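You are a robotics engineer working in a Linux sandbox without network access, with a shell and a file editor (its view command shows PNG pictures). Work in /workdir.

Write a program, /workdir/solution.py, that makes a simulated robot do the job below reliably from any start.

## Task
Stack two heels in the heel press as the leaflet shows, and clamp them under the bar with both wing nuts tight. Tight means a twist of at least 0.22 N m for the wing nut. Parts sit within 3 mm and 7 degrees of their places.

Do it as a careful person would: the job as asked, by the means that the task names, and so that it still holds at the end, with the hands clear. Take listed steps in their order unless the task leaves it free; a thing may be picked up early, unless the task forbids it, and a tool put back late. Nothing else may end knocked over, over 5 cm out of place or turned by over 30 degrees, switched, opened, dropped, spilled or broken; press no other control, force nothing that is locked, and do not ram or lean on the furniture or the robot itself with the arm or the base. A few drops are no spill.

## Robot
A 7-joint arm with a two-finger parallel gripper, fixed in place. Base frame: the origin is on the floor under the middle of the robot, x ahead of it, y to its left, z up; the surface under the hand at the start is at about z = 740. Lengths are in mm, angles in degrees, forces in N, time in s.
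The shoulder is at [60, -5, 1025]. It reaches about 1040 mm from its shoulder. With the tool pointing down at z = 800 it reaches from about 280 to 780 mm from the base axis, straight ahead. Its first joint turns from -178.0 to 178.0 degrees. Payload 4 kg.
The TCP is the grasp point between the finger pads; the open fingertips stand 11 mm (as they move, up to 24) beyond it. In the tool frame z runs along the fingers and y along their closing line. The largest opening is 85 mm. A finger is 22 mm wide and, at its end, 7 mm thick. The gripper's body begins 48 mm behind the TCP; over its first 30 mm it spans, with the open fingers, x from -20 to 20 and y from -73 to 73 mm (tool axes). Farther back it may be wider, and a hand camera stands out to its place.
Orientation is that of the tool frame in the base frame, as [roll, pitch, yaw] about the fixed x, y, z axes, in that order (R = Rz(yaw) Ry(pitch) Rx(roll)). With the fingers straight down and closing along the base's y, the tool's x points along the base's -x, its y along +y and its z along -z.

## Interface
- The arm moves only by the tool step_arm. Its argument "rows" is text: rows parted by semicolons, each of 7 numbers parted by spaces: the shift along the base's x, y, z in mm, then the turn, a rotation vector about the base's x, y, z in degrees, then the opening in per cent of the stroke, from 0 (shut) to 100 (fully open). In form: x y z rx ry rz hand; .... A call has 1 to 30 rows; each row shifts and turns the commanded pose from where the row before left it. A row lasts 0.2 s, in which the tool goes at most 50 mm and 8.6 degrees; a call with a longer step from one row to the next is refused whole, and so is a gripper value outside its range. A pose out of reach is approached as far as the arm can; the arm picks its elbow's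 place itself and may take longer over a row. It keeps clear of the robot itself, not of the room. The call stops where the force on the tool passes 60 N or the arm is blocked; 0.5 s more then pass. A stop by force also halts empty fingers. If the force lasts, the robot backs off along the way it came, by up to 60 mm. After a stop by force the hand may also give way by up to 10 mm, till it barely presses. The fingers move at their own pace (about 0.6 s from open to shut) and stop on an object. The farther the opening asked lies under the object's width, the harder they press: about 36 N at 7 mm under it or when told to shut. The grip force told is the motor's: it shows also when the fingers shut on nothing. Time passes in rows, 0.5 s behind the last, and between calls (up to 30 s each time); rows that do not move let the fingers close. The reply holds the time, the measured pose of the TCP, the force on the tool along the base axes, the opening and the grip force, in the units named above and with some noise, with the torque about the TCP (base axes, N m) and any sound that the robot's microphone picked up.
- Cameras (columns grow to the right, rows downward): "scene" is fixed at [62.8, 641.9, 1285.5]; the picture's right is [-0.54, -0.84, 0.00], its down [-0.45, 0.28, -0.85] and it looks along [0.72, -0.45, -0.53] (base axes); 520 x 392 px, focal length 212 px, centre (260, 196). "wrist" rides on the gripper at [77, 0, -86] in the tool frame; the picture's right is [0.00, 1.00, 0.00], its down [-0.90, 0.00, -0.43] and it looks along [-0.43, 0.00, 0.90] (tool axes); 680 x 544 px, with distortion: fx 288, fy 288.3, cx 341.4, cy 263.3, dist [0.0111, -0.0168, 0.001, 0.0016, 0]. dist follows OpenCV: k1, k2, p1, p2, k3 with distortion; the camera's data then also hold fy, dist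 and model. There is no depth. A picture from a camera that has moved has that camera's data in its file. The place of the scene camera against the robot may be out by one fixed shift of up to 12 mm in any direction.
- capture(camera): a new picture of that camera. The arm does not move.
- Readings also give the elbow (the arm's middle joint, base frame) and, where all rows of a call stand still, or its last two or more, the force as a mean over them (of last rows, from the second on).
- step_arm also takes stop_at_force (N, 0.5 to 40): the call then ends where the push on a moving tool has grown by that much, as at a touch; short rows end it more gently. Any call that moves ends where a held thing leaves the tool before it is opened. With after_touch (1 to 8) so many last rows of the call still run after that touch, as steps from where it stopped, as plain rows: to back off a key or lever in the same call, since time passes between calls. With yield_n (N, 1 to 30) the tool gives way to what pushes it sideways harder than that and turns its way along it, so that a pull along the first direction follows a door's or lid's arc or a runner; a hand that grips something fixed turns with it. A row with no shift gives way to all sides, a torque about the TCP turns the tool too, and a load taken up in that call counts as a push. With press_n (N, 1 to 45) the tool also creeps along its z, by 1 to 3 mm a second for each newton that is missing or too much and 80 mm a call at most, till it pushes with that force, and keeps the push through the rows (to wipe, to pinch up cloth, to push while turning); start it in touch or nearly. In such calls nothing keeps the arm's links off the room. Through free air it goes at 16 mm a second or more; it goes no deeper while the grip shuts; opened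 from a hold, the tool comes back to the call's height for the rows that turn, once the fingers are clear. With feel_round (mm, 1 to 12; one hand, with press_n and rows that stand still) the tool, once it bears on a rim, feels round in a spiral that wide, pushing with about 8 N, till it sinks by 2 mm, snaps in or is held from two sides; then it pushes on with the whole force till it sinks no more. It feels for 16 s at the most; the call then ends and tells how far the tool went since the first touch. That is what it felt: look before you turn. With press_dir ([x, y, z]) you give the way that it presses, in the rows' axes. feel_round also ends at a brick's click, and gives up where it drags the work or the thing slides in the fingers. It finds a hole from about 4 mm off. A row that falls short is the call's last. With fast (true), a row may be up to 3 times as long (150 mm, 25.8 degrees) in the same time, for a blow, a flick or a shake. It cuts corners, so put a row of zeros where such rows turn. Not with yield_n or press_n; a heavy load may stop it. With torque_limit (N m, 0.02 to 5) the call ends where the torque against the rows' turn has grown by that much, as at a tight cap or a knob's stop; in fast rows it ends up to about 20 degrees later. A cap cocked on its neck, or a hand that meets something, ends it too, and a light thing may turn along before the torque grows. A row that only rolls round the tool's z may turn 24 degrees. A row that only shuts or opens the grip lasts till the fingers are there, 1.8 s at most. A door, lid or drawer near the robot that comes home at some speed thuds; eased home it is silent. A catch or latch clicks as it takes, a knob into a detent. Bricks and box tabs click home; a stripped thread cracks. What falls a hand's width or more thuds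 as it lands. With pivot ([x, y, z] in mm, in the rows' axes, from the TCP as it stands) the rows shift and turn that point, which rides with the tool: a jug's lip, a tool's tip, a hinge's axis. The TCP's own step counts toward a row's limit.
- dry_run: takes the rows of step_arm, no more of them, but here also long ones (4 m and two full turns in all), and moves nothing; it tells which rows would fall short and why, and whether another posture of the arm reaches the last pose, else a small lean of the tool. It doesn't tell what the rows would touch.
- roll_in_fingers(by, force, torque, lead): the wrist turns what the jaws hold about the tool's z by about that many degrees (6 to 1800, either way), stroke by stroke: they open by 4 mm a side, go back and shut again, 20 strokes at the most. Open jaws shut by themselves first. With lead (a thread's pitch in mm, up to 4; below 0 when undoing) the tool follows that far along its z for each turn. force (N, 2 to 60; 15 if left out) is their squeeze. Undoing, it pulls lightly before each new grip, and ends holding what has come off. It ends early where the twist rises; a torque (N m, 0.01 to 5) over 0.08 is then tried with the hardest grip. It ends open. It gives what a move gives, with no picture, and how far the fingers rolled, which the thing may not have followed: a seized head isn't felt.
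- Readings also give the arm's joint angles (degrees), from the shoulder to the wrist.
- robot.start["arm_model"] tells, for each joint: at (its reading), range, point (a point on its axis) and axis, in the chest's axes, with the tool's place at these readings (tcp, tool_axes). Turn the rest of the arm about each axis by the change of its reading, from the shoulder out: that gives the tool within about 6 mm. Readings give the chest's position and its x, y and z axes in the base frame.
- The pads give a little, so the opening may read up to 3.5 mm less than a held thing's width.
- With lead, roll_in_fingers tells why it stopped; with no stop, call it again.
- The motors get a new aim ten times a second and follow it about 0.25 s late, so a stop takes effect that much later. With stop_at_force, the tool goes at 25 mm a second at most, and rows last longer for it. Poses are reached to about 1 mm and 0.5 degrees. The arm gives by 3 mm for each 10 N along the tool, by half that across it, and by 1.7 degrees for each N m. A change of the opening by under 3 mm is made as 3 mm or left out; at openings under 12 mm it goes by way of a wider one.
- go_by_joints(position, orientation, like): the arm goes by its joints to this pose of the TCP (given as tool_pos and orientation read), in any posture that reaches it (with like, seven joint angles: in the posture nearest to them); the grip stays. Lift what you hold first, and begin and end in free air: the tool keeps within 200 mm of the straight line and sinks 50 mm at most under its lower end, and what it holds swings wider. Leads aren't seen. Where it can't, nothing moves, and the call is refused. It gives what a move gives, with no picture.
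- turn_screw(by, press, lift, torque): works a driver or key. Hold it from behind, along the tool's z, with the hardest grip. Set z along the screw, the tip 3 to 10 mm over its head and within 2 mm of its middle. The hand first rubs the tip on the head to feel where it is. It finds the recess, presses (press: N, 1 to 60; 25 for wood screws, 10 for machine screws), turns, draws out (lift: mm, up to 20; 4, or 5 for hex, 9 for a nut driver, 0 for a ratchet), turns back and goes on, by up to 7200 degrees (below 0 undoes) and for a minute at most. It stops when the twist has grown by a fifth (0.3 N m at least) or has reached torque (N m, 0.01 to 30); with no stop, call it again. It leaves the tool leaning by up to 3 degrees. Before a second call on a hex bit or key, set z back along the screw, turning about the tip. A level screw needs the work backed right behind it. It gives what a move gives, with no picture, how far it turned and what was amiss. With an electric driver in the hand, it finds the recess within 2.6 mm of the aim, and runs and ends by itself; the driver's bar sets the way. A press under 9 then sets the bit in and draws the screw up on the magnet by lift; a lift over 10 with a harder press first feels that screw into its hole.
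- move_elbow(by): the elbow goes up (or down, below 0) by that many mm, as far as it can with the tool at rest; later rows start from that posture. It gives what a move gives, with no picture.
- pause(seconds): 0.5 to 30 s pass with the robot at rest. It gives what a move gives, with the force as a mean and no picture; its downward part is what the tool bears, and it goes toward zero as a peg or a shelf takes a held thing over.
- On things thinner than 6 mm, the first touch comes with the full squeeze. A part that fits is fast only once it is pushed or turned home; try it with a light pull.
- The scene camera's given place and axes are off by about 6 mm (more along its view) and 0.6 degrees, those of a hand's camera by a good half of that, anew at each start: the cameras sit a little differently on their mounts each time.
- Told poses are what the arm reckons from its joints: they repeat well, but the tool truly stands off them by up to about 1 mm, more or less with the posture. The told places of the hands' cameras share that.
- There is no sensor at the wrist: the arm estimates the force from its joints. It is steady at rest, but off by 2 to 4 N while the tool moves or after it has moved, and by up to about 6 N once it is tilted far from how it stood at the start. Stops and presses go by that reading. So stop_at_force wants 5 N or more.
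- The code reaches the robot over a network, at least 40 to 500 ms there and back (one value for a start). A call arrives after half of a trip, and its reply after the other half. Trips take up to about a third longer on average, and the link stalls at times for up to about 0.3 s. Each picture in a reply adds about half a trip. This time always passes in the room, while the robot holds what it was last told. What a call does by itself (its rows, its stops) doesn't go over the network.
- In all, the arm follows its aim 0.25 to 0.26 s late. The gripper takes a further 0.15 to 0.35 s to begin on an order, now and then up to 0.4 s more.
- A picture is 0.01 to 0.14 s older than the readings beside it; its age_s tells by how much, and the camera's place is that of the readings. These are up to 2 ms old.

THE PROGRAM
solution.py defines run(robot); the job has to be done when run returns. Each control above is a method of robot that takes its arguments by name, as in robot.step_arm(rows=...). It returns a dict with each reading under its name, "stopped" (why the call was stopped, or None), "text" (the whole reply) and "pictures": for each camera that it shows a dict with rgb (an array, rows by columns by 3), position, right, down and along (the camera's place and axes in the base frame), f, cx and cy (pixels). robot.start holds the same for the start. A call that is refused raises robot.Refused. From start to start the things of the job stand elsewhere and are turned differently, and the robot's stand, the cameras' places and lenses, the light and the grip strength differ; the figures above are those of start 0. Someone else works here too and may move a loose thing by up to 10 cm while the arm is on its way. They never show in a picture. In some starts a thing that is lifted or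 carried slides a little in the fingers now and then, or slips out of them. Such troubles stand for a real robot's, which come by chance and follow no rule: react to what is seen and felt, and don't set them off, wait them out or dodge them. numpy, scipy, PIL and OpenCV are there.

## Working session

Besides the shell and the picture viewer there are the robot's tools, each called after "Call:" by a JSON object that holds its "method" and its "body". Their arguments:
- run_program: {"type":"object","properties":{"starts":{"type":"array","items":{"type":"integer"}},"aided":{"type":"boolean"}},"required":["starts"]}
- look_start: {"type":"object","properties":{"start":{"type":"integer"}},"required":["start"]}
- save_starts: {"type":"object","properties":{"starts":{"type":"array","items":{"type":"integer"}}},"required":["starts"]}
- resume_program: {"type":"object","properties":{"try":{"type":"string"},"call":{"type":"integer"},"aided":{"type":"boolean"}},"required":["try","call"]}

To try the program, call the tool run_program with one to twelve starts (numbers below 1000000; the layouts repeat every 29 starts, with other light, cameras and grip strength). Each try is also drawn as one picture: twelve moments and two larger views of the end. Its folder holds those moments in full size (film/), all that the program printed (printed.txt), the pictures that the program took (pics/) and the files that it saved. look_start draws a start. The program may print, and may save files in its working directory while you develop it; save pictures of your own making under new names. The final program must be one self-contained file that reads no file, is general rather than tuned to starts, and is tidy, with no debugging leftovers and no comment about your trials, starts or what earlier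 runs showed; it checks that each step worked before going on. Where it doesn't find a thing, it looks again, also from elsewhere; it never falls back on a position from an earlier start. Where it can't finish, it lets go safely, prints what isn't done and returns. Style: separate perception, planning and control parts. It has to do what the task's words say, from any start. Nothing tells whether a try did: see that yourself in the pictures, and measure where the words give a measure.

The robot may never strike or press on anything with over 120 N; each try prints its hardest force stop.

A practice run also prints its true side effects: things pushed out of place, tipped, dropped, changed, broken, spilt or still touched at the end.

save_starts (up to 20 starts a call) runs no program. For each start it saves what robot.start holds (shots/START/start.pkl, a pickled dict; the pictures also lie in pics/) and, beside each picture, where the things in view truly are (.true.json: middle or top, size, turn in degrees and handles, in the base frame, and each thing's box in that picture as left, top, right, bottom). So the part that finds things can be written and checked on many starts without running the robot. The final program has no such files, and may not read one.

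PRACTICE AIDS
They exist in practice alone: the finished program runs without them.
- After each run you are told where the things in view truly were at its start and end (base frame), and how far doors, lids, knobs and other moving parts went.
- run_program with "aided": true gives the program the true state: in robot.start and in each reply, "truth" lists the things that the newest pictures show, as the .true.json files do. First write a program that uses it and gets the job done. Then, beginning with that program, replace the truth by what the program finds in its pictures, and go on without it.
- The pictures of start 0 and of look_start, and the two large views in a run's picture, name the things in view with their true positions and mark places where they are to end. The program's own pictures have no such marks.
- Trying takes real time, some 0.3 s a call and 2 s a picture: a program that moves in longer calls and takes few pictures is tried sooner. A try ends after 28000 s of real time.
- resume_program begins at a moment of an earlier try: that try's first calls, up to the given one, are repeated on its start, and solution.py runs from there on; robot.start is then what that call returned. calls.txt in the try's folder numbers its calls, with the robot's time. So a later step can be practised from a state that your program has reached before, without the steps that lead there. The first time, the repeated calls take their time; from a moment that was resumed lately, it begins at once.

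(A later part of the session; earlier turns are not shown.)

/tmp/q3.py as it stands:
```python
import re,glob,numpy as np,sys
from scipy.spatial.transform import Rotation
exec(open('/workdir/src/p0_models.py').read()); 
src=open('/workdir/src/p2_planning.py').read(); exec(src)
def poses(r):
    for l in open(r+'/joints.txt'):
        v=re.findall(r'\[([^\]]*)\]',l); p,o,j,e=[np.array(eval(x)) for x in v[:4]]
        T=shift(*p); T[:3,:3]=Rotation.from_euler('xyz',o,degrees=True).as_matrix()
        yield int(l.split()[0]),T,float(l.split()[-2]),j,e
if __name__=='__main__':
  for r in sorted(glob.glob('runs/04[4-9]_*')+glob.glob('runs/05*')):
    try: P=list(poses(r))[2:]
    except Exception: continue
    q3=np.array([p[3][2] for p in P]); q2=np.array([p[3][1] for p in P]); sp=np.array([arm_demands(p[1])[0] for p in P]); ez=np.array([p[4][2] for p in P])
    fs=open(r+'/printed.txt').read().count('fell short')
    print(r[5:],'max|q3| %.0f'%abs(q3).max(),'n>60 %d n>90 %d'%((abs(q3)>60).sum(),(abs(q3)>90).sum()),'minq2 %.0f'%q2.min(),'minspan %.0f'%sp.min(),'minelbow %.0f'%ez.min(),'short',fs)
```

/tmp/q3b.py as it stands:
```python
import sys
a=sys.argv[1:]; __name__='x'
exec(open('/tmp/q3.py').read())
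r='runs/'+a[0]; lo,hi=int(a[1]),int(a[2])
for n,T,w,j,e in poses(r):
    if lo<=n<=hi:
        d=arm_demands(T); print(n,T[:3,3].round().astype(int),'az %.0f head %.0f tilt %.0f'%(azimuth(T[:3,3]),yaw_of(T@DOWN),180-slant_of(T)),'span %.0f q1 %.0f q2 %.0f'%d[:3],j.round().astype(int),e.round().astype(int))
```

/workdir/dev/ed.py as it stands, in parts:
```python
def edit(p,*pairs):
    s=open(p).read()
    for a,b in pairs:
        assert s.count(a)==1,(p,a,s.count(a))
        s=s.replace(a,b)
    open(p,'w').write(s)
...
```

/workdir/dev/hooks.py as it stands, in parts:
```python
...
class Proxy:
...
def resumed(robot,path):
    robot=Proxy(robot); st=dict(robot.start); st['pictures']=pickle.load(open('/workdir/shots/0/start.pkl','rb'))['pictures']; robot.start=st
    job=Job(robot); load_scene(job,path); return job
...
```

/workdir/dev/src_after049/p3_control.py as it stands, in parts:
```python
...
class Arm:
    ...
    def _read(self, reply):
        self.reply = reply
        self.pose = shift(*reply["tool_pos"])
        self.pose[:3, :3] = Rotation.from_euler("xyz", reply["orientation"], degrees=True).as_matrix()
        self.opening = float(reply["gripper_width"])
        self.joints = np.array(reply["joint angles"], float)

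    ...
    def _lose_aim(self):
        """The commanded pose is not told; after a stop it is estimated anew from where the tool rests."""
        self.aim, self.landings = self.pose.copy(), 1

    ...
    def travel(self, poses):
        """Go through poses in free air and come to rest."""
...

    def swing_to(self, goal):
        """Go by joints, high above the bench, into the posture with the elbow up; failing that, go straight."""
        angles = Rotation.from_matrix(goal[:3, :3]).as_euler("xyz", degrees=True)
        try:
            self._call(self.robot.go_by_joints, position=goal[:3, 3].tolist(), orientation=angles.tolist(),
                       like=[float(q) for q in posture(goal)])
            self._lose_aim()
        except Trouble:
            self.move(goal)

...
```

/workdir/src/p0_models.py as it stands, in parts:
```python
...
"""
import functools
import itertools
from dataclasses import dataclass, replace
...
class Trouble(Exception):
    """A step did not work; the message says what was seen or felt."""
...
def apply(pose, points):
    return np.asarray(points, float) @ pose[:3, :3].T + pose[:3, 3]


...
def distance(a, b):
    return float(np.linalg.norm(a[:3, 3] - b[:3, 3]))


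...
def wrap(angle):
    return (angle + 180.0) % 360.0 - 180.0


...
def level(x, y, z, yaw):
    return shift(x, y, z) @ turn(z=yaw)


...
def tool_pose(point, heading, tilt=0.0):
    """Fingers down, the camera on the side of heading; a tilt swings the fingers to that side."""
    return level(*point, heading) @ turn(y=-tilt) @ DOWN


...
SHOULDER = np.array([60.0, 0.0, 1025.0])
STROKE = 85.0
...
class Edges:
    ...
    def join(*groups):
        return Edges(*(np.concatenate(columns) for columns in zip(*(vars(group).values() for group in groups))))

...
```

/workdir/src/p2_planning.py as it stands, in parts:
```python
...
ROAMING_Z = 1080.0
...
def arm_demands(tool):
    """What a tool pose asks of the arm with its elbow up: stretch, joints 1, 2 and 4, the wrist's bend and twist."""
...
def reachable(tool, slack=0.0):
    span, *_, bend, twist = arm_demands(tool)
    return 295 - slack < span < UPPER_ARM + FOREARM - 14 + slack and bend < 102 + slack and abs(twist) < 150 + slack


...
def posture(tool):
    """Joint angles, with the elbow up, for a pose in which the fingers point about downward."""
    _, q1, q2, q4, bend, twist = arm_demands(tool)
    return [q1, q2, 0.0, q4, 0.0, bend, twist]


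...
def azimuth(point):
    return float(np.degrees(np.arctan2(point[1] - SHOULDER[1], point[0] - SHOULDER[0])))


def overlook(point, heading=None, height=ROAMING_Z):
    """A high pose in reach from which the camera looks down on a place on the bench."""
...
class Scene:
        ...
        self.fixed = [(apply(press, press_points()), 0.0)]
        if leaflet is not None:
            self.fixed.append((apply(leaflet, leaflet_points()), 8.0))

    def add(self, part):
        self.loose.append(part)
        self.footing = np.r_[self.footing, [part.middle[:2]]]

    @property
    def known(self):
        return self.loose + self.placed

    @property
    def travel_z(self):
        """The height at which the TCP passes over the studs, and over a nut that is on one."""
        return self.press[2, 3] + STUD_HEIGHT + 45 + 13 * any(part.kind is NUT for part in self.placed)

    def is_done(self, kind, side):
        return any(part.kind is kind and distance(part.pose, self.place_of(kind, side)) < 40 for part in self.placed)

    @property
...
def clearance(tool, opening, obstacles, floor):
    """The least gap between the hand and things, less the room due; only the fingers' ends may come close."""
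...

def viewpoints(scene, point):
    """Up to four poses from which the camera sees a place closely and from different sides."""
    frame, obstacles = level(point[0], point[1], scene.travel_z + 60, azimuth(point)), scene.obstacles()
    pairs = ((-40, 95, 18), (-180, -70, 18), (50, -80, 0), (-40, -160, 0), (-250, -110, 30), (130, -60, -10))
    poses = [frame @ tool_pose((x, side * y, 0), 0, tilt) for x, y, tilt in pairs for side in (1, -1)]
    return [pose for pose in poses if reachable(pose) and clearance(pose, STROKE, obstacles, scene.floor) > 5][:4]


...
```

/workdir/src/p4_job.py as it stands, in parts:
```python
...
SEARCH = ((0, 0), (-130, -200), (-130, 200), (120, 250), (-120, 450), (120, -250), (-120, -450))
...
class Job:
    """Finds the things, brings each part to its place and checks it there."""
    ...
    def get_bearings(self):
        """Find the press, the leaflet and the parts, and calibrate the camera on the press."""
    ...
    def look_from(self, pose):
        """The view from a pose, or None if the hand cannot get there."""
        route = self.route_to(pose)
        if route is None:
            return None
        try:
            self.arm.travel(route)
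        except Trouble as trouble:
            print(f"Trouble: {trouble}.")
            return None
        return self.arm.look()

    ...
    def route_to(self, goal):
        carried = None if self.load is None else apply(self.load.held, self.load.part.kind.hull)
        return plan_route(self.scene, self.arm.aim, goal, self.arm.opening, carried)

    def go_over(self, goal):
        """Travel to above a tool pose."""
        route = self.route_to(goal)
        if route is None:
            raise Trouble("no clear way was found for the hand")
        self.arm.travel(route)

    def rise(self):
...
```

```bash
cd /workdir; python3 /tmp/q3b.py 053_start23 140 232; echo; python3 /tmp/q3b.py 049_start191 305 335
```

```text
140 [173 444 782] az 76 head 16 tilt 0 span 464 q1 76 q2 40 [ 54  46 -34 102  36  43 -91] [ 244  238 1319]
141 [173 444 762] az 76 head 16 tilt 0 span 461 q1 76 q2 43 [ 55  48 -32 103  38  40 -92] [ 244  250 1309]
142 [173 444 762] az 76 head 16 tilt 0 span 461 q1 76 q2 43 [ 55  48 -32 103  38  40 -93] [ 242  252 1309]
143 [173 444 865] az 76 head 16 tilt 0 span 483 q1 76 q2 32 [ 50  39 -40  98  30  54 -86] [ 230  196 1356]
145 [270 546 865] az 69 head 131 tilt 1 span 601 q1 69 q2 46 [ 43  61 -63  70  53  78  29] [ 334  241 1234]
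146 [270 546 864] az 69 head 130 tilt 0 span 602 q1 69 q2 46 [ 43  61 -63  70  53  78  29] [ 334  242 1234]
147 [270 546 864] az 69 head 130 tilt 0 span 602 q1 69 q2 46 [ 43  61 -63  70  53  78  29] [ 334  242 1234]
148 [ 245  481 1080] az 69 head 69 tilt 18 span 546 q1 69 q2 15 [ 28  27 -64  84  31  68 -24] [ 227   79 1403]
150 [295 241 925] az 46 head 59 tilt 0 span 396 q1 46 q2 13 [ -2  26 -64 115  28  56 -17] [ 237  -16 1406]
152 [158 322 924] az 73 head 59 tilt 0 span 395 q1 73 q2 13 [ 27  24 -62 115  26  55 -42] [ 215   68 1410]
154 [318 123 925] az 25 head 59 tilt 0 span 354 q1 25 q2 7 [-34  21 -74 123  26  53   4] [ 177  -90 1419]
156 [ 43 284 924] az 93 head 59 tilt 0 span 353 q1 94 q2 7 [ 39  17 -65 123  20  51 -56] [ 154   66 1430]
158 [ 156  376 1080] az 76 head 76 tilt 18 span 456 q1 76 q2 -2 [-10   9 -94 103  12  60 -11] [ 115  -22 1442]
160 [273 205 924] az 44 head 60 tilt 0 span 362 q1 44 q2 8 [ -8  18 -64 122  21  52  -8] [ 184  -27 1426]
162 [135 286 924] az 75 head 59 tilt 0 span 362 q1 75 q2 8 [ 24  18 -62 122  20  52 -38] [ 176   42 1427]
164 [296  87 924] az 20 head 59 tilt 0 span 327 q1 20 q2 3 [-44  12 -72 128  15  49  22] [ 110  -63 1438]
166 [ 21 250 924] az 99 head 59 tilt 0 span 328 q1 99 q2 3 [ -44   -5 -135  128   -5   48  -29] [  20   16 1444]
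168 [ 196  389 1033] az 71 head 63 tilt 12 span 465 q1 72 q2 7 [ -70  -11 -131  102  -10   59    5] [  17   73 1437]
169 [ 196  389 1033] az 71 head 63 tilt 12 span 465 q1 72 q2 7 [ -70  -11 -131  102  -10   59    5] [  17   72 1437]
170 [ 196  389 1033] az 71 head 63 tilt 12 span 464 q1 72 q2 7 [ -70  -11 -131  102  -10   59    5] [  17   72 1437]
171 [ 196  389 1033] az 71 head 63 tilt 12 span 464 q1 72 q2 7 [ -70  -11 -131  102  -10   59    5] [  17   72 1437]
172 [ 196  389 1033] az 71 head 63 tilt 12 span 464 q1 72 q2 7 [ -70  -11 -131  102  -10   59    5] [  17   72 1437]
173 [ 196  389 1033] az 71 head 63 tilt 12 span 464 q1 72 q2 7 [ -70  -11 -131  102  -10   59    5] [  17   72 1437]
174 [ 196  389 1033] az 71 head 63 tilt 12 span 464 q1 72 q2 7 [ -70  -11 -131  102  -10   59    5] [  17   72 1437]
175 [ 196  389 1033] az 71 head 63 tilt 12 span 464 q1 72 q2 7 [ -70  -11 -131  102  -10   59    5] [  17   72 1437]
176 [ 196  389 1033] az 71 head 63 tilt 12 span 464 q1 72 q2 7 [ -70  -11 -131  102  -10   59    5] [  17   72 1437]
177 [ 196  389 1033] az 71 head 63 tilt 12 span 464 q1 72 q2 7 [ -70  -11 -131  102  -10   59    5] [  17   72 1437]
178 [ 196  389 1033] az 71 head 63 tilt 12 span 464 q1 72 q2 7 [ -70  -11 -131  102  -10   59    5] [  17   72 1437]
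179 [ 196  389 1033] az 71 head 63 tilt 12 span 464 q1 72 q2 7 [ -70  -11 -131  102  -10   59    5] [  17   72 1437]
180 [ 211  382 1011] az 68 head 64 tilt 14 span 444 q1 69 q2 7 [ -74  -11 -133  106  -11   53   10] [  22   76 1437]
181 [187 389 981] az 72 head 66 tilt 15 span 416 q1 73 q2 8 [ -77  -11 -141  112  -10   45    7] [  25   75 1438]
182 [187 389 981] az 72 head 66 tilt 15 span 416 q1 73 q2 8 [ -77  -11 -141  112  -10   45    7] [  25   75 1438]
183 [187 389 981] az 72 head 66 tilt 15 span 416 q1 73 q2 8 [ -77  -11 -141  112  -10   45    7] [  25   75 1438]
184 [203 375 974] az 69 head 65 tilt 16 span 403 q1 70 q2 7 [ -79  -10 -140  114  -11   43   10] [  29   72 1439]
185 [190 364 941] az 70 head 62 tilt 17 span 366 q1 73 q2 8 [ -76  -11 -139  122  -12   34    7] [  24   76 1437]
186 [190 364 941] az 70 head 62 tilt 17 span 365 q1 73 q2 8 [ -76  -11 -139  122  -12   34    7] [  24   76 1437]
187 [190 364 941] az 70 head 62 tilt 17 span 365 q1 73 q2 8 [ -76  -11 -139  122  -12   34    7] [  24   76 1437]
188 [190 364 941] az 70 head 62 tilt 17 span 365 q1 73 q2 8 [ -76  -11 -139  122  -12   34    7] [  24   76 1437]
189 [190 364 941] az 70 head 62 tilt 17 span 365 q1 73 q2 8 [ -76  -11 -139  122  -12   34    7] [  24   76 1437]
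190 [ 167  298 1080] az 70 head 70 tilt 18 span 412 q1 71 q2 -12 [ -68   14 -145  113   12   61  -10] [  81  -97 1434]
192 [302 143 924] az 31 head 47 tilt 0 span 350 q1 31 q2 6 [-31  26 -81 124  31  56 -20] [ 205 -100 1407]
194 [184 252 924] az 64 head 47 tilt 0 span 350 q1 64 q2 6 [  5  20 -73 124  25  53 -45] [ 200    1 1422]
196 [299  22 925] az 5 head 47 tilt 0 span 318 q1 6 q2 1 [-64  34 -98 130  39  62  -9] [ 147 -211 1378]
198 [ 65 241 924] az 89 head 47 tilt 0 span 319 q1 89 q2 1 [ 17  11 -78 130  14  49 -58] [ 135   12 1439]
200 [433  39 924] az 6 head 18 tilt 0 span 429 q1 6 q2 17 [-42  38 -74 109  40  65 -29] [ 240 -176 1362]
202 [382 191 924] az 31 head 18 tilt 0 span 428 q1 31 q2 17 [-16  35 -69 109  37  63 -50] [ 284  -73 1374]
204 [372 -66 924] az -12 head 18 tilt 0 span 381 q1 -12 q2 11 [-68  37 -84 118  41  64 -17] [ 141 -234 1365]
206 [272 238 925] az 48 head 18 tilt 0 span 381 q1 48 q2 11 [ -5  26 -71 118  30  56 -64] [ 239  -24 1405]
208 [ 272  450 1080] az 65 head 65 tilt 18 span 533 q1 65 q2 13 [ 17  32 -80  87  42  72 -34] [ 272   53 1385]
210 [172 359 924] az 73 head 85 tilt 0 span 430 q1 73 q2 18 [ 24  41 -78 108  44  69 -33] [ 314  102 1345]
212 [ 13 373 925] az 97 head 85 tilt 0 span 431 q1 97 q2 18 [ 50  38 -74 108  41  66 -54] [ 232  187 1360]
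214 [244 262 925] az 55 head 85 tilt 0 span 382 q1 55 q2 11 [ -1  41 -88 118  45  69 -22] [ 333  -18 1345]
216 [-75 290 924] az 115 head 85 tilt 0 span 383 q1 115 q2 11 [ 61  29 -74 118  33  58 -67] [ 164  169 1396]
218 [333 201 924] az 36 head 50 tilt 0 span 399 q1 37 q2 13 [-17  39 -82 115  43  66 -33] [ 305  -86 1356]
220 [210 304 925] az 64 head 50 tilt 0 span 399 q1 64 q2 13 [ 12  34 -76 115  38  63 -55] [ 289   36 1376]
222 [336  81 924] az 16 head 50 tilt 0 span 355 q1 16 q2 7 [-44  42 -94 123  45  68 -21] [ 247 -201 1344]
224 [ 91 286 925] az 84 head 50 tilt 0 span 355 q1 84 q2 7 [ 25  22 -75 123  27  54 -65] [ 205   55 1416]
226 [ 300  231 1080] az 44 head 44 tilt 18 span 423 q1 44 q2 -10 [ -39   32 -120  110   40   75  -45] [ 222 -149 1384]
228 [  67  495 1080] az 89 head 89 tilt 18 span 531 q1 89 q2 13 [ 40  35 -85  87  46  75 -37] [ 248  144 1373]
230 [238 324 924] az 61 head 74 tilt 0 span 424 q1 61 q2 17 [ 11  43 -81 110  46  70 -35] [ 338   44 1338]
232 [ 85 369 924] az 86 head 74 tilt 0 span 424 q1 86 q2 17 [ 37  39 -77 110  43  67 -57] [ 276  150 1354]

305 [530  68 877] az 8 head -135 tilt 10 span 460 q1 4 q2 29 [  -1   29   -6  104   -5   40 -136] [ 262   -8 1394]
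306 [531   0 877] az 0 head -61 tilt 62 span 417 q1 35 q2 46 [  44   47   12  113   69   59 -154] [ 286  208 1313]
307 [530   0 783] az 0 head -61 tilt 62 span 427 q1 35 q2 60 [  44   60   13  111   72   53 -166] [ 325  252 1233]
308 [531   1 761] az 0 head -61 tilt 62 span 434 q1 35 q2 63 [  44   63   13  110   73   52 -168] [ 332  260 1212]
309 [531   1 761] az 0 head -61 tilt 62 span 434 q1 35 q2 63 [  44   63   13  110   73   52 -168] [ 332  260 1212]
310 [531   1 877] az 0 head -61 tilt 62 span 417 q1 35 q2 46 [  44   47   13  113   68   58 -154] [ 283  211 1312]
311 [538 -12 878] az -1 head -42 tilt 0 span 504 q1 -2 q2 33 [-18  36 -25  94  18  54 -56] [ 289  -80 1369]
313 [500  85 937] az 11 head -1 tilt 18 span 411 q1 14 q2 15 [-14  19 -36 113  29  38 -41] [ 190  -40 1423]
315 [ 494 -105  937] az -14 head -1 tilt 18 span 410 q1 -17 q2 15 [-50  21 -42 113  19  35  -4] [ 148 -114 1420]
317 [356 -77 938] az -15 head -1 tilt 18 span 299 q1 -20 q2 -2 [-77  -2 -54 134 -15  32  34] [  48   16 1445]
319 [358  63 937] az 12 head -1 tilt 18 span 297 q1 18 q2 -2 [-77 -15 -77 134 -25  34  16] [  23  112 1429]
321 [536  -3 877] az -0 head -45 tilt 0 span 503 q1 -0 q2 33 [-145  -49 -112   94  -48   71   -2] [ 318  196 1294]
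322 [536  -4 788] az -0 head -45 tilt 0 span 481 q1 -1 q2 41 [-148  -56 -119   98  -56   62    4] [ 353  199 1252]
323 [536  -4 768] az -0 head -45 tilt 0 span 479 q1 -1 q2 43 [-149  -58 -120   99  -58   60    5] [ 361  200 1241]
324 [536  -4 768] az -0 head -45 tilt 0 span 479 q1 -0 q2 43 [-149  -58 -120   99  -58   60    5] [ 361  200 1241]
325 [536  -3 878] az -0 head -45 tilt 0 span 503 q1 -0 q2 33 [-145  -49 -112   94  -48   71   -2] [ 317  195 1295]
327 [680 -58 878] az -5 head 45 tilt 0 span 644 q1 -5 q2 51 [-170  -56 -136   57  -36   78   72] [ 405   76 1255]
329 [680 -58 852] az -5 head 45 tilt 0 span 638 q1 -5 q2 52 [-170  -58 -136   59  -38   75   73] [ 410   79 1245]
330 [680 -58 846] az -5 head 45 tilt 0 span 636 q1 -5 q2 53 [-170  -58 -136   60  -38   75   73] [ 412   80 1242]
331 [680 -58 846] az -5 head 45 tilt 0 span 636 q1 -5 q2 53 [-170  -58 -136   60  -38   75   73] [ 412   80 1242]
332 [680 -58 845] az -5 head -135 tilt 0 span 637 q1 -5 q2 53 [-162  -68 -108   59  -61   87  -98] [ 430  131 1179]
333 [680 -58 845] az -5 head -135 tilt 0 span 637 q1 -5 q2 53 [-163  -68 -108   59  -61   87  -98] [ 430  131 1178]
334 [680 -58 845] az -5 head -135 tilt 0 span 637 q1 -5 q2 53 [-163  -68 -108   59  -61   87  -98] [ 430  130 1178]
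335 [680 -58 846] az -5 head -135 tilt 0 span 637 q1 -5 q2 53 [-163  -68 -108   59  -61   87  -98] [ 430  130 1178]
```

```bash
cd /workdir; python3 - <<'E'
__name__='x'
exec(open('/tmp/q3.py').read())
out=[]
for r in sorted(glob.glob('runs/04[4-9]_*')+glob.glob('runs/05*')):
    try: P=list(poses(r))[2:]
    except Exception: continue
    d=np.array([abs(wrap(p[3][0]-arm_demands(p[1])[1])) for p in P]); q2=np.array([arm_demands(p[1])[2] for p in P])
    out.append('%s %.0f(%d;q2<5:%d)'%(r[5:].replace('start',''),d.max(),(d>85).sum(),(q2<5).sum()))
print(', '.join(out))
E
python3 /tmp/q3b.py 044_start146 200 215; grep -n "TROUBLE" runs/044_start146/log.txt | head
```

```text
044_145 46(0;q2<5:14), 044_146 87(1;q2<5:39), 044_148 45(0;q2<5:6), 044_156 47(0;q2<5:6), 044_159 34(0;q2<5:43), 044_161 67(0;q2<5:6), 044_163 57(0;q2<5:7), 044_33 45(0;q2<5:15), 045_147 70(0;q2<5:10), 045_150 44(0;q2<5:9), 045_153 44(0;q2<5:17), 045_154 67(0;q2<5:16), 045_155 70(0;q2<5:7), 045_159 43(0;q2<5:12), 045_160 46(0;q2<5:9), 045_164 52(0;q2<5:36), 046_164 40(0;q2<5:13), 046_174 67(0;q2<5:29), 046_175 50(0;q2<5:11), 046_178 44(0;q2<5:30), 046_181 42(0;q2<5:9), 046_183 45(0;q2<5:4), 046_186 72(0;q2<5:6), 046_188 31(0;q2<5:6), 046_190 46(0;q2<5:7), 046_192 42(0;q2<5:9), 047_164 37(0;q2<5:7), 047_174 70(0;q2<5:10), 047_176 22(0;q2<5:2), 047_177 46(0;q2<5:10), 047_179 44(0;q2<5:10), 047_184 43(0;q2<5:9), 047_187 34(0;q2<5:2), 047_189 41(0;q2<5:2), 048_176 56(0;q2<5:7), 048_177 45(0;q2<5:16), 048_180 46(0;q2<5:6), 048_182 42(0;q2<5:21), 048_185 55(0;q2<5:2), 048_191 21(0;q2<5:6), 048_193 43(0;q2<5:4), 048_204 72(0;q2<5:11), 049_191 169(196;q2<5:8), 049_205 67(0;q2<5:8), 049_206 44(0;q2<5:5), 049_209 69(0;q2<5:4), 049_213 41(0;q2<5:4), 049_216 42(0;q2<5:8), 049_220 52(0;q2<5:10), 049_222 43(0;q2<5:4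), 050_222 42(0;q2<5:4), 050_234 44(0;q2<5:4), 050_236 43(0;q2<5:9), 050_243 38(0;q2<5:0), 050_249 167(192;q2<5:8), 050_251 42(0;q2<5:4), 052_23 66(0;q2<5:16), 053_23 150(29;q2<5:57), 053_3 26(0;q2<5:0)
200 [463 376 864] az 43 head 45 tilt 2 span 570 q1 44 q2 42 [39 42 -8 79  8 59 -4] [ 283  175 1336]
201 [462 376 807] az 43 head 45 tilt 2 span 557 q1 44 q2 47 [40 47 -7 82  9 51 -5] [ 300  191 1313]
202 [463 375 787] az 43 head 45 tilt 2 span 554 q1 44 q2 48 [40 49 -7 83  9 49 -5] [ 307  197 1303]
203 [463 375 787] az 43 head 45 tilt 2 span 555 q1 44 q2 48 [40 49 -7 83  9 49 -5] [ 306  197 1303]
204 [464 376 865] az 43 head 45 tilt 2 span 570 q1 44 q2 42 [39 42 -8 79  8 59 -4] [ 283  175 1336]
205 [278 479 865] az 66 head 35 tilt 54 span 337 q1 88 q2 39 [  58   48  -42  127  116   73 -150] [ 228  261 1309]
206 [277 479 783] az 66 head 35 tilt 54 span 341 q1 88 q2 53 [  62   61  -36  126  125   80 -160] [ 241  320 1230]
207 [277 479 762] az 66 head 35 tilt 54 span 345 q1 88 q2 57 [  62   65  -35  125  127   82 -162] [ 243  333 1206]
208 [277 479 762] az 66 head 35 tilt 54 span 345 q1 88 q2 57 [  62   65  -35  125  127   82 -162] [ 243  333 1206]
209 [278 479 865] az 66 head 35 tilt 54 span 336 q1 88 q2 39 [  58   49  -43  127  116   74 -150] [ 232  261 1306]
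210 [ 258  423 1080] az 65 head 65 tilt 18 span 511 q1 65 q2 9 [ 11  31 -87  92  42  72 -36] [ 271   28 1388]
212 [ 258  423 1080] az 65 head 65 tilt 18 span 511 q1 65 q2 9 [ 11  31 -87  92  42  72 -36] [ 271   28 1388]
213 [192 548 865] az 76 head 27 tilt 0 span 584 q1 77 q2 44 [ 51  55 -54  75  45  72 -80] [ 281  262 1269]
215 [191 548 865] az 77 head 26 tilt 0 span 584 q1 77 q2 44 [ 51  55 -54  74  44  72 -80] [ 280  263 1269]
85:[186] TROUBLE in advance dev drop
113:[240] TROUBLE in advance dev drop
133:[277] TROUBLE in advance dev drop
146:[299] TROUBLE in set_down dev drop
147:[299] TROUBLE in advance dev drop
164:[413] TROUBLE in advance no rubber heel tip was found
186:[571] TROUBLE in advance no rubber heel tip was found
197:[650] TROUBLE in search the arm did not get through (it fell short)
198:[650] TROUBLE in recover the arm did not get through (it fell short)
201:[653] TROUBLE in search the arm did not get through (it fell short)
```

```bash
cd /workdir; cat dev/ed.py; cat dev/build.sh; cat dev/sum.sh; python3 - <<'E'
exec(open('dev/ed.py').read())
edit('src/p2_planning.py',
('''def viewpoints(scene, point):
    """Up to four poses from which the camera sees a place closely and from different sides."""
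''','''def viewpoints(scene, point):
    """Up to four poses from which the camera sees a place closely and from different sides.

    Those in which the upper arm would stand upright are left out, since it winds round there.
    """
'''),
('''    return [pose for pose in poses if reachable(pose) and clearance(pose, STROKE, obstacles, scene.floor) > 5][:4]
''','''    return [pose for pose in poses if reachable(pose) and arm_demands(pose)[2] > 5
            and clearance(pose, STROKE, obstacles, scene.floor) > 5][:4]
'''))
edit('src/p3_control.py',
('''    def swing_to(self, goal):''','''    @property
    def wound_round(self):
        return abs(wrap(self.joints[0] - posture(self.pose)[0])) > 80

    def swing_to(self, goal):'''))
edit('src/p4_job.py',
('''        route = self.route_to(pose)
        if route is None:
            return None
        try:
            self.arm.travel(route)
        except Trouble as trouble:
''','''        try:
            self.go_over(pose)
        except Trouble as trouble:
'''),
('''    def go_over(self, goal):
        """Travel to above a tool pose."""
        route = self.route_to(goal)
        if route is None:
            raise Trouble("no clear way was found for the hand")
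        self.arm.travel(route)
''','''    def travel_to(self, goal):
        route = self.route_to(goal)
        if route is None:
            raise Trouble("no clear way was found for the hand")
        self.arm.travel(route)

    def go_over(self, goal):
        """Travel to above a tool pose."""
        if self.load is None and self.arm.wound_round:
            self.unwind()
        self.travel_to(goal)

    def unwind(self):
        """An upper arm that has wound round is swung back by the joints, high up and near the base."""
        heading = azimuth(self.scene.press[:3, 3])
        home = tool_pose(apply(level(*SHOULDER[:2], 0, heading), (390, 0, ROAMING_Z)), heading)
        with contextlib.suppress(Trouble):
            self.travel_to(home)
        if distance(self.arm.pose, home) < 200:
            self.arm.swing_to(home)
'''))
edit('src/p0_models.py',('import functools\n','import contextlib\nimport functools\n'))
E
python3 - <<'E'
__name__='x'
exec(open('/tmp/q3.py').read())
print(np.round(arm_demands(tool_pose((450,0,1080),0))))
class S: travel_z=864; floor=740
S.obstacles=lambda s:np.array([[2000,0,0,0.]])
for r in (330,360,400,440,480,520,560,600,700,800,850,900):
    print(r,[(int(p[0,3]-r-60),int(p[1,3])) for p in viewpoints(S(),(60+r,0,750))])
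E
```

```text
def edit(p,*pairs):
    s=open(p).read()
    for a,b in pairs:
        assert s.count(a)==1,(p,a,s.count(a))
        s=s.replace(a,b)
    open(p,'w').write(s)
def cut(p,start,end,new):
    s=open(p).read(); i=s.index(start); j=s.index(end,i) if end else len(s)
    open(p,'w').write(s[:i]+new+s[j:])
#!/bin/bash
cd /workdir; cat src/p*.py "$@" > solution.py; python3 -c "import ast;ast.parse(open('solution.py').read())"
#!/bin/bash
# sum.sh RUNPREFIX : one line per recovery
for r in /workdir/runs/$1_*; do echo "== ${r##*/}"; grep -h "BUG\|TROUBLE in \(advance\|recover\|tighten\|get_b\)\|inspect\|askew.*pinch\|flipped.*pinch\|UNFLIP\|DRAG\|DEV" $r/log.txt | grep -v "dev drop" | sed 's/TROUBLE in advance/T/; s/ heel lift//; s/the arm did not get through (stopped in//; s/: the held thing left.*/ SLIP/; s/(array(\[[^]]*\]),//; s/\[ *[-0-9.]* \+[-0-9.]* \+[-0-9.]* *\]//; s/  */ /g; s/rubber heel //; s/the fingers did not shut on the/NOSHUT/; s/ as they should//; s/ pinch.*//' | tr -d "'" | tr '\n' ';' | cut -c1-${2:-900}; echo; done
[534.   0.  11.  88.  81.   0.]
330 [(50, -80), (50, 80), (-40, -160), (-40, 160)]
360 [(50, -80), (50, 80), (-40, -160), (-40, 160)]
400 [(-40, 95), (-40, -95), (50, -80), (50, 80)]
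440 [(-40, 95), (-40, -95), (50, -80), (50, 80)]
480 [(-40, 95), (-40, -95), (50, -80), (50, 80)]
520 [(-40, 95), (-40, -95), (50, -80), (50, 80)]
560 [(-40, 95), (-40, -95), (-180, -70), (-180, 70)]
600 [(-40, 95), (-40, -95), (-180, -70), (-180, 70)]
700 [(-40, 95), (-40, -95), (-180, -70), (-180, 70)]
800 [(-40, 95), (-40, -95), (-180, -70), (-180, 70)]
850 [(-180, -70), (-180, 70), (-250, -110), (-250, 110)]
900 [(-180, -70), (-180, 70), (-250, -110), (-250, 110)]
```

```bash
cd /workdir; cat > dev/exp_wind.py <<'E'

def run(robot):
    job=Job(Proxy(robot)); job.get_bearings(); arm=job.arm
    az=azimuth(job.scene.press[:3,3])
    for rep in range(3):
        for r,a,h in [(330,-25,-10),(330,5,-10),(280,-45,-10),(280,25,-10),(250,-50,-10),(250,30,-10),(245,-50,-10),(245,35,-10)]:
            s=(1,-1,1)[rep]
            p=tool_pose(apply(level(*SHOULDER[:2],0,az+s*a),(r,0,925)),az+s*h+(0,0,60)[rep])
            try: job.travel_to(p)
            except Trouble as t: print('wind',t)
            if arm.wound_round: break
        print('wound',arm.wound_round,arm.joints.round())
        v=job.look_from(overlook(apply(job.scene.press,(-130,200,0))))
        print('after',v is not None,arm.joints.round())
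E
dev/build.sh dev/hooks.py dev/exp_wind.py
```

```text
(no output)
```

Call:
{"method": "run_program", "body": {"starts": [23,17]}}

```text
start 23: the program ran to its end; ended at 178 s after 64 calls; force stops 0; side effects: none; picture: runs/054_start23/film.png
truly, at the start (base frame, mm): largest heel lift middle [67.0, 688.0, 744.0], turned -36.0 degrees; large heel lift middle [447.0, 126.0, 744.0], turned -39.0 degrees; medium heel lift middle [63.0, 802.0, 744.0], turned 167.0 degrees; small heel lift middle [460.0, 351.0, 744.0], turned 162.0 degrees; rubber heel tip middle [30.0, 479.0, 744.0], turned 63.0 degrees; largest heel lift middle [511.0, 453.0, 744.0], turned -38.0 degrees; large heel lift middle [161.0, 841.0, 744.0], turned -71.0 degrees; medium heel lift middle [646.0, 369.0, 744.0], turned 102.0 degrees; small heel lift middle [94.0, 527.0, 744.0], turned 46.0 degrees; rubber heel tip middle [622.0, 267.0, 744.0], turned -15.0 degrees; press bar middle [322.0, 271.0, 746.0], turned 109.0 degrees; wing nut middle [167.0, 665.0, 748.0], turned 29.0 degrees; wing nut middle [343.0, 580.0, 748.0], turned -153.0 degrees; heel cushion middle [754.0, 69.0, 748.0], turned -45.0 degrees
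truly, at the end (base frame, mm): largest heel lift middle [67.0, 688.0, 744.0], turned -36.0 degrees; large heel lift middle [447.0, 126.0, 744.0], turned -39.0 degrees; medium heel lift middle [63.0, 802.0, 744.0], turned 167.0 degrees; small heel lift middle [460.0, 351.0, 744.0], turned 162.0 degrees; rubber heel tip middle [30.0, 479.0, 744.0], turned 63.0 degrees; largest heel lift middle [511.0, 453.0, 744.0], turned -38.0 degrees; large heel lift middle [161.0, 841.0, 744.0], turned -71.0 degrees; medium heel lift middle [646.0, 369.0, 744.0], turned 102.0 degrees; small heel lift middle [94.0, 527.0, 744.0], turned 46.0 degrees; rubber heel tip middle [622.0, 267.0, 744.0], turned -15.0 degrees; press bar middle [322.0, 271.0, 746.0], turned 109.0 degrees; wing nut middle [167.0, 665.0, 748.0], turned 29.0 degrees; wing nut middle [343.0, 580.0, 748.0], turned -153.0 degrees
wound False [ 73.   2. -27. 130.   2.  48. -46.]
after True [ 68.  14. -28.  88.   9.  61.  -7.]
wind the arm did not get through (it fell short)
wind the arm did not get through (it fell short)
wound False [ 28.   2.  -1. 130.  -0.  48.  46.]
after True [ 70.  14. -24.  88.   8.  61.  -7.]
wound False [ 58.   4. -43. 130.   3.  48.  12.]
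after True [ 65.  15. -31.  88.  10.  62.  -9.]

start 17: the program ran to its end; ended at 162 s after 54 calls; force stops 0; side effects: none; picture: runs/054_start17/film.png
truly, at the start (base frame, mm): largest heel lift middle [539.0, 264.0, 744.0], turned 106.0 degrees; large heel lift middle [667.0, -343.0, 744.0], turned -176.0 degrees; medium heel lift middle [887.0, 222.0, 744.0], turned 31.0 degrees; small heel lift middle [481.0, -90.0, 744.0], turned 147.0 degrees; rubber heel tip middle [659.0, 284.0, 744.0], turned 121.0 degrees; largest heel lift middle [694.0, -213.0, 744.0], turned -72.0 degrees; large heel lift middle [773.0, 228.0, 744.0], turned 8.0 degrees; medium heel lift middle [526.0, -216.0, 744.0], turned 154.0 degrees; small heel lift middle [608.0, 395.0, 744.0], turned 44.0 degrees; rubber heel tip middle [648.0, -135.0, 744.0], turned 96.0 degrees; press bar middle [547.0, 50.0, 746.0], turned -90.0 degrees; wing nut middle [606.0, 40.0, 748.0], turned -45.0 degrees; wing nut middle [761.0, 146.0, 748.0], turned -81.0 degrees
truly, at the end (base frame, mm): largest heel lift middle [539.0, 264.0, 744.0], turned 106.0 degrees; large heel lift middle [667.0, -343.0, 744.0], turned -176.0 degrees; medium heel lift middle [887.0, 222.0, 744.0], turned 31.0 degrees; small heel lift middle [481.0, -90.0, 744.0], turned 147.0 degrees; rubber heel tip middle [659.0, 284.0, 744.0], turned 121.0 degrees; largest heel lift middle [694.0, -213.0, 744.0], turned -72.0 degrees; large heel lift middle [773.0, 228.0, 744.0], turned 8.0 degrees; medium heel lift middle [526.0, -216.0, 744.0], turned 154.0 degrees; small heel lift middle [608.0, 395.0, 744.0], turned 44.0 degrees; rubber heel tip middle [648.0, -135.0, 744.0], turned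 96.0 degrees; press bar middle [547.0, 50.0, 746.0], turned -90.0 degrees; wing nut middle [606.0, 40.0, 748.0], turned -45.0 degrees; wing nut middle [761.0, 146.0, 748.0], turned -81.0 degrees
wound False [ 25.   2. -15. 130.   1.  48. -45.]
after True [ 18.  11. -10.  91.   3.  61.  -2.]
wound False [-18.   1.  13. 131.  -0.  48.  46.]
after True [ 17.  11. -12.  91.   3.  60.  -3.]
wound False [ 16.   2. -24. 130.   1.  48.  14.]
after True [ 12.  11. -19.  91.   5.  60.  -4.]
```

```bash
cd /workdir; ls runs/053_start23/state | sort -n | tr '\n' ' '; sed -n 165,170p runs/053_start23/calls.txt | cut -c1-150; cat > dev/exp_wind.py <<'E'

def run(robot):
    job=resumed(robot,'/workdir/runs/053_start23/state/187.pkl'); arm=job.arm
    arm._read(robot.start); arm._lose_aim()
    print('wound',arm.wound_round,arm.joints.round(),arm.pose[:3,3])
    v=job.look_from(overlook(apply(job.scene.press,(-130,200,0))))
    print('after',v is not None,arm.joints.round(),arm.pose[:3,3])
    for x,y in SEARCH:
        v=job.look_from(overlook(apply(job.scene.press,(x,y,0))))
        print('after',v is not None,arm.joints.round())
E
dev/build.sh dev/hooks.py dev/exp_wind.py
```

```text
34.pkl 51.pkl 68.pkl 83.pkl 91.pkl 96.pkl 111.pkl 117.pkl 122.pkl 130.pkl 135.pkl 145.pkl 185.pkl 187.pkl 304.pkl 312.pkl 317.pkl 333.pkl 443.pkl 556.pkl 688.pkl 805.pkl 922.pkl 165 366.0 s capture
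166 370.1 s step_arm
167 370.3 s capture
168 374.5 s step_arm
169 375.6 s step_arm
170 376.6 s step_arm
```

Call:
{"method": "resume_program", "body": {"try": "053_start23", "call": 187}}

```text
start 23: the program ran to its end; ended at 442 s after 18 calls; force stops 0; side effects: none; picture: runs/055_start23/film.png
truly, at the start (base frame, mm): largest heel lift middle [67.0, 688.0, 744.0], turned -36.0 degrees; large heel lift middle [447.0, 126.0, 744.0], turned -39.0 degrees; medium heel lift middle [63.0, 802.0, 744.0], turned 167.0 degrees; small heel lift middle [460.0, 351.0, 744.0], turned 162.0 degrees; rubber heel tip middle [30.0, 479.0, 744.0], turned 63.0 degrees; largest heel lift middle [511.0, 453.0, 744.0], turned -38.0 degrees; large heel lift middle [161.0, 841.0, 744.0], turned -71.0 degrees; medium heel lift middle [646.0, 369.0, 744.0], turned 102.0 degrees; small heel lift middle [94.0, 527.0, 744.0], turned 46.0 degrees; rubber heel tip middle [622.0, 267.0, 744.0], turned -15.0 degrees; press bar middle [322.0, 271.0, 746.0], turned 109.0 degrees; wing nut middle [167.0, 665.0, 748.0], turned 29.0 degrees; wing nut middle [343.0, 580.0, 748.0], turned -153.0 degrees; heel cushion middle [754.0, 69.0, 748.0], turned -45.0 degrees
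truly, at the end (base frame, mm): largest heel lift middle [341.0, 488.0, 760.0], turned -45.0 degrees; large heel lift middle [275.0, 552.0, 769.0], turned -46.0 degrees; medium heel lift middle [-163.0, 161.0, 50.0], turned -101.0 degrees; small heel lift middle [460.0, 351.0, 744.0], turned 162.0 degrees; rubber heel tip middle [30.0, 479.0, 744.0], turned 63.0 degrees; largest heel lift middle [276.0, 553.0, 760.0], turned -45.0 degrees; large heel lift middle [340.0, 486.0, 769.0], turned -45.0 degrees; medium heel lift middle [738.0, 369.0, 744.0], turned 103.0 degrees; small heel lift middle [94.0, 527.0, 744.0], turned 46.0 degrees; rubber heel tip middle [622.0, 267.0, 744.0], turned -15.0 degrees; press bar middle [322.0, 271.0, 746.0], turned 109.0 degrees; wing nut middle [167.0, 665.0, 748.0], turned 29.0 degrees; wing nut middle [343.0, 580.0, 748.0], turned -153.0 degrees; heel cushion middle [754.0, 69.0, 748.0], turned -45.0 degrees
wound True [ -76.  -11. -139.  122.  -12.   34.    7.] [190.2 364.3 941.1]
after True [ 81.  13. -10.  88.   3.  62.  -2.] [  67.2  493.3 1080.7]
after True [63. 13. -3. 88.  1. 61. -1.]
after True [ 50. -10.   5. 112.   1.  60.  -2.]
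after True [ 78.  13. -13.  89.   4.  61.  -3.]
after True [77. 50. -8. 27.  7. 86. -2.]
after True [ 97.  44. -14.  38.  11.  80.  -4.]
after True [43. 25.  6. 71. -3. 66.  2.]
after True [ 24.   1.  12. 102.  -1.  59.   1.]
```

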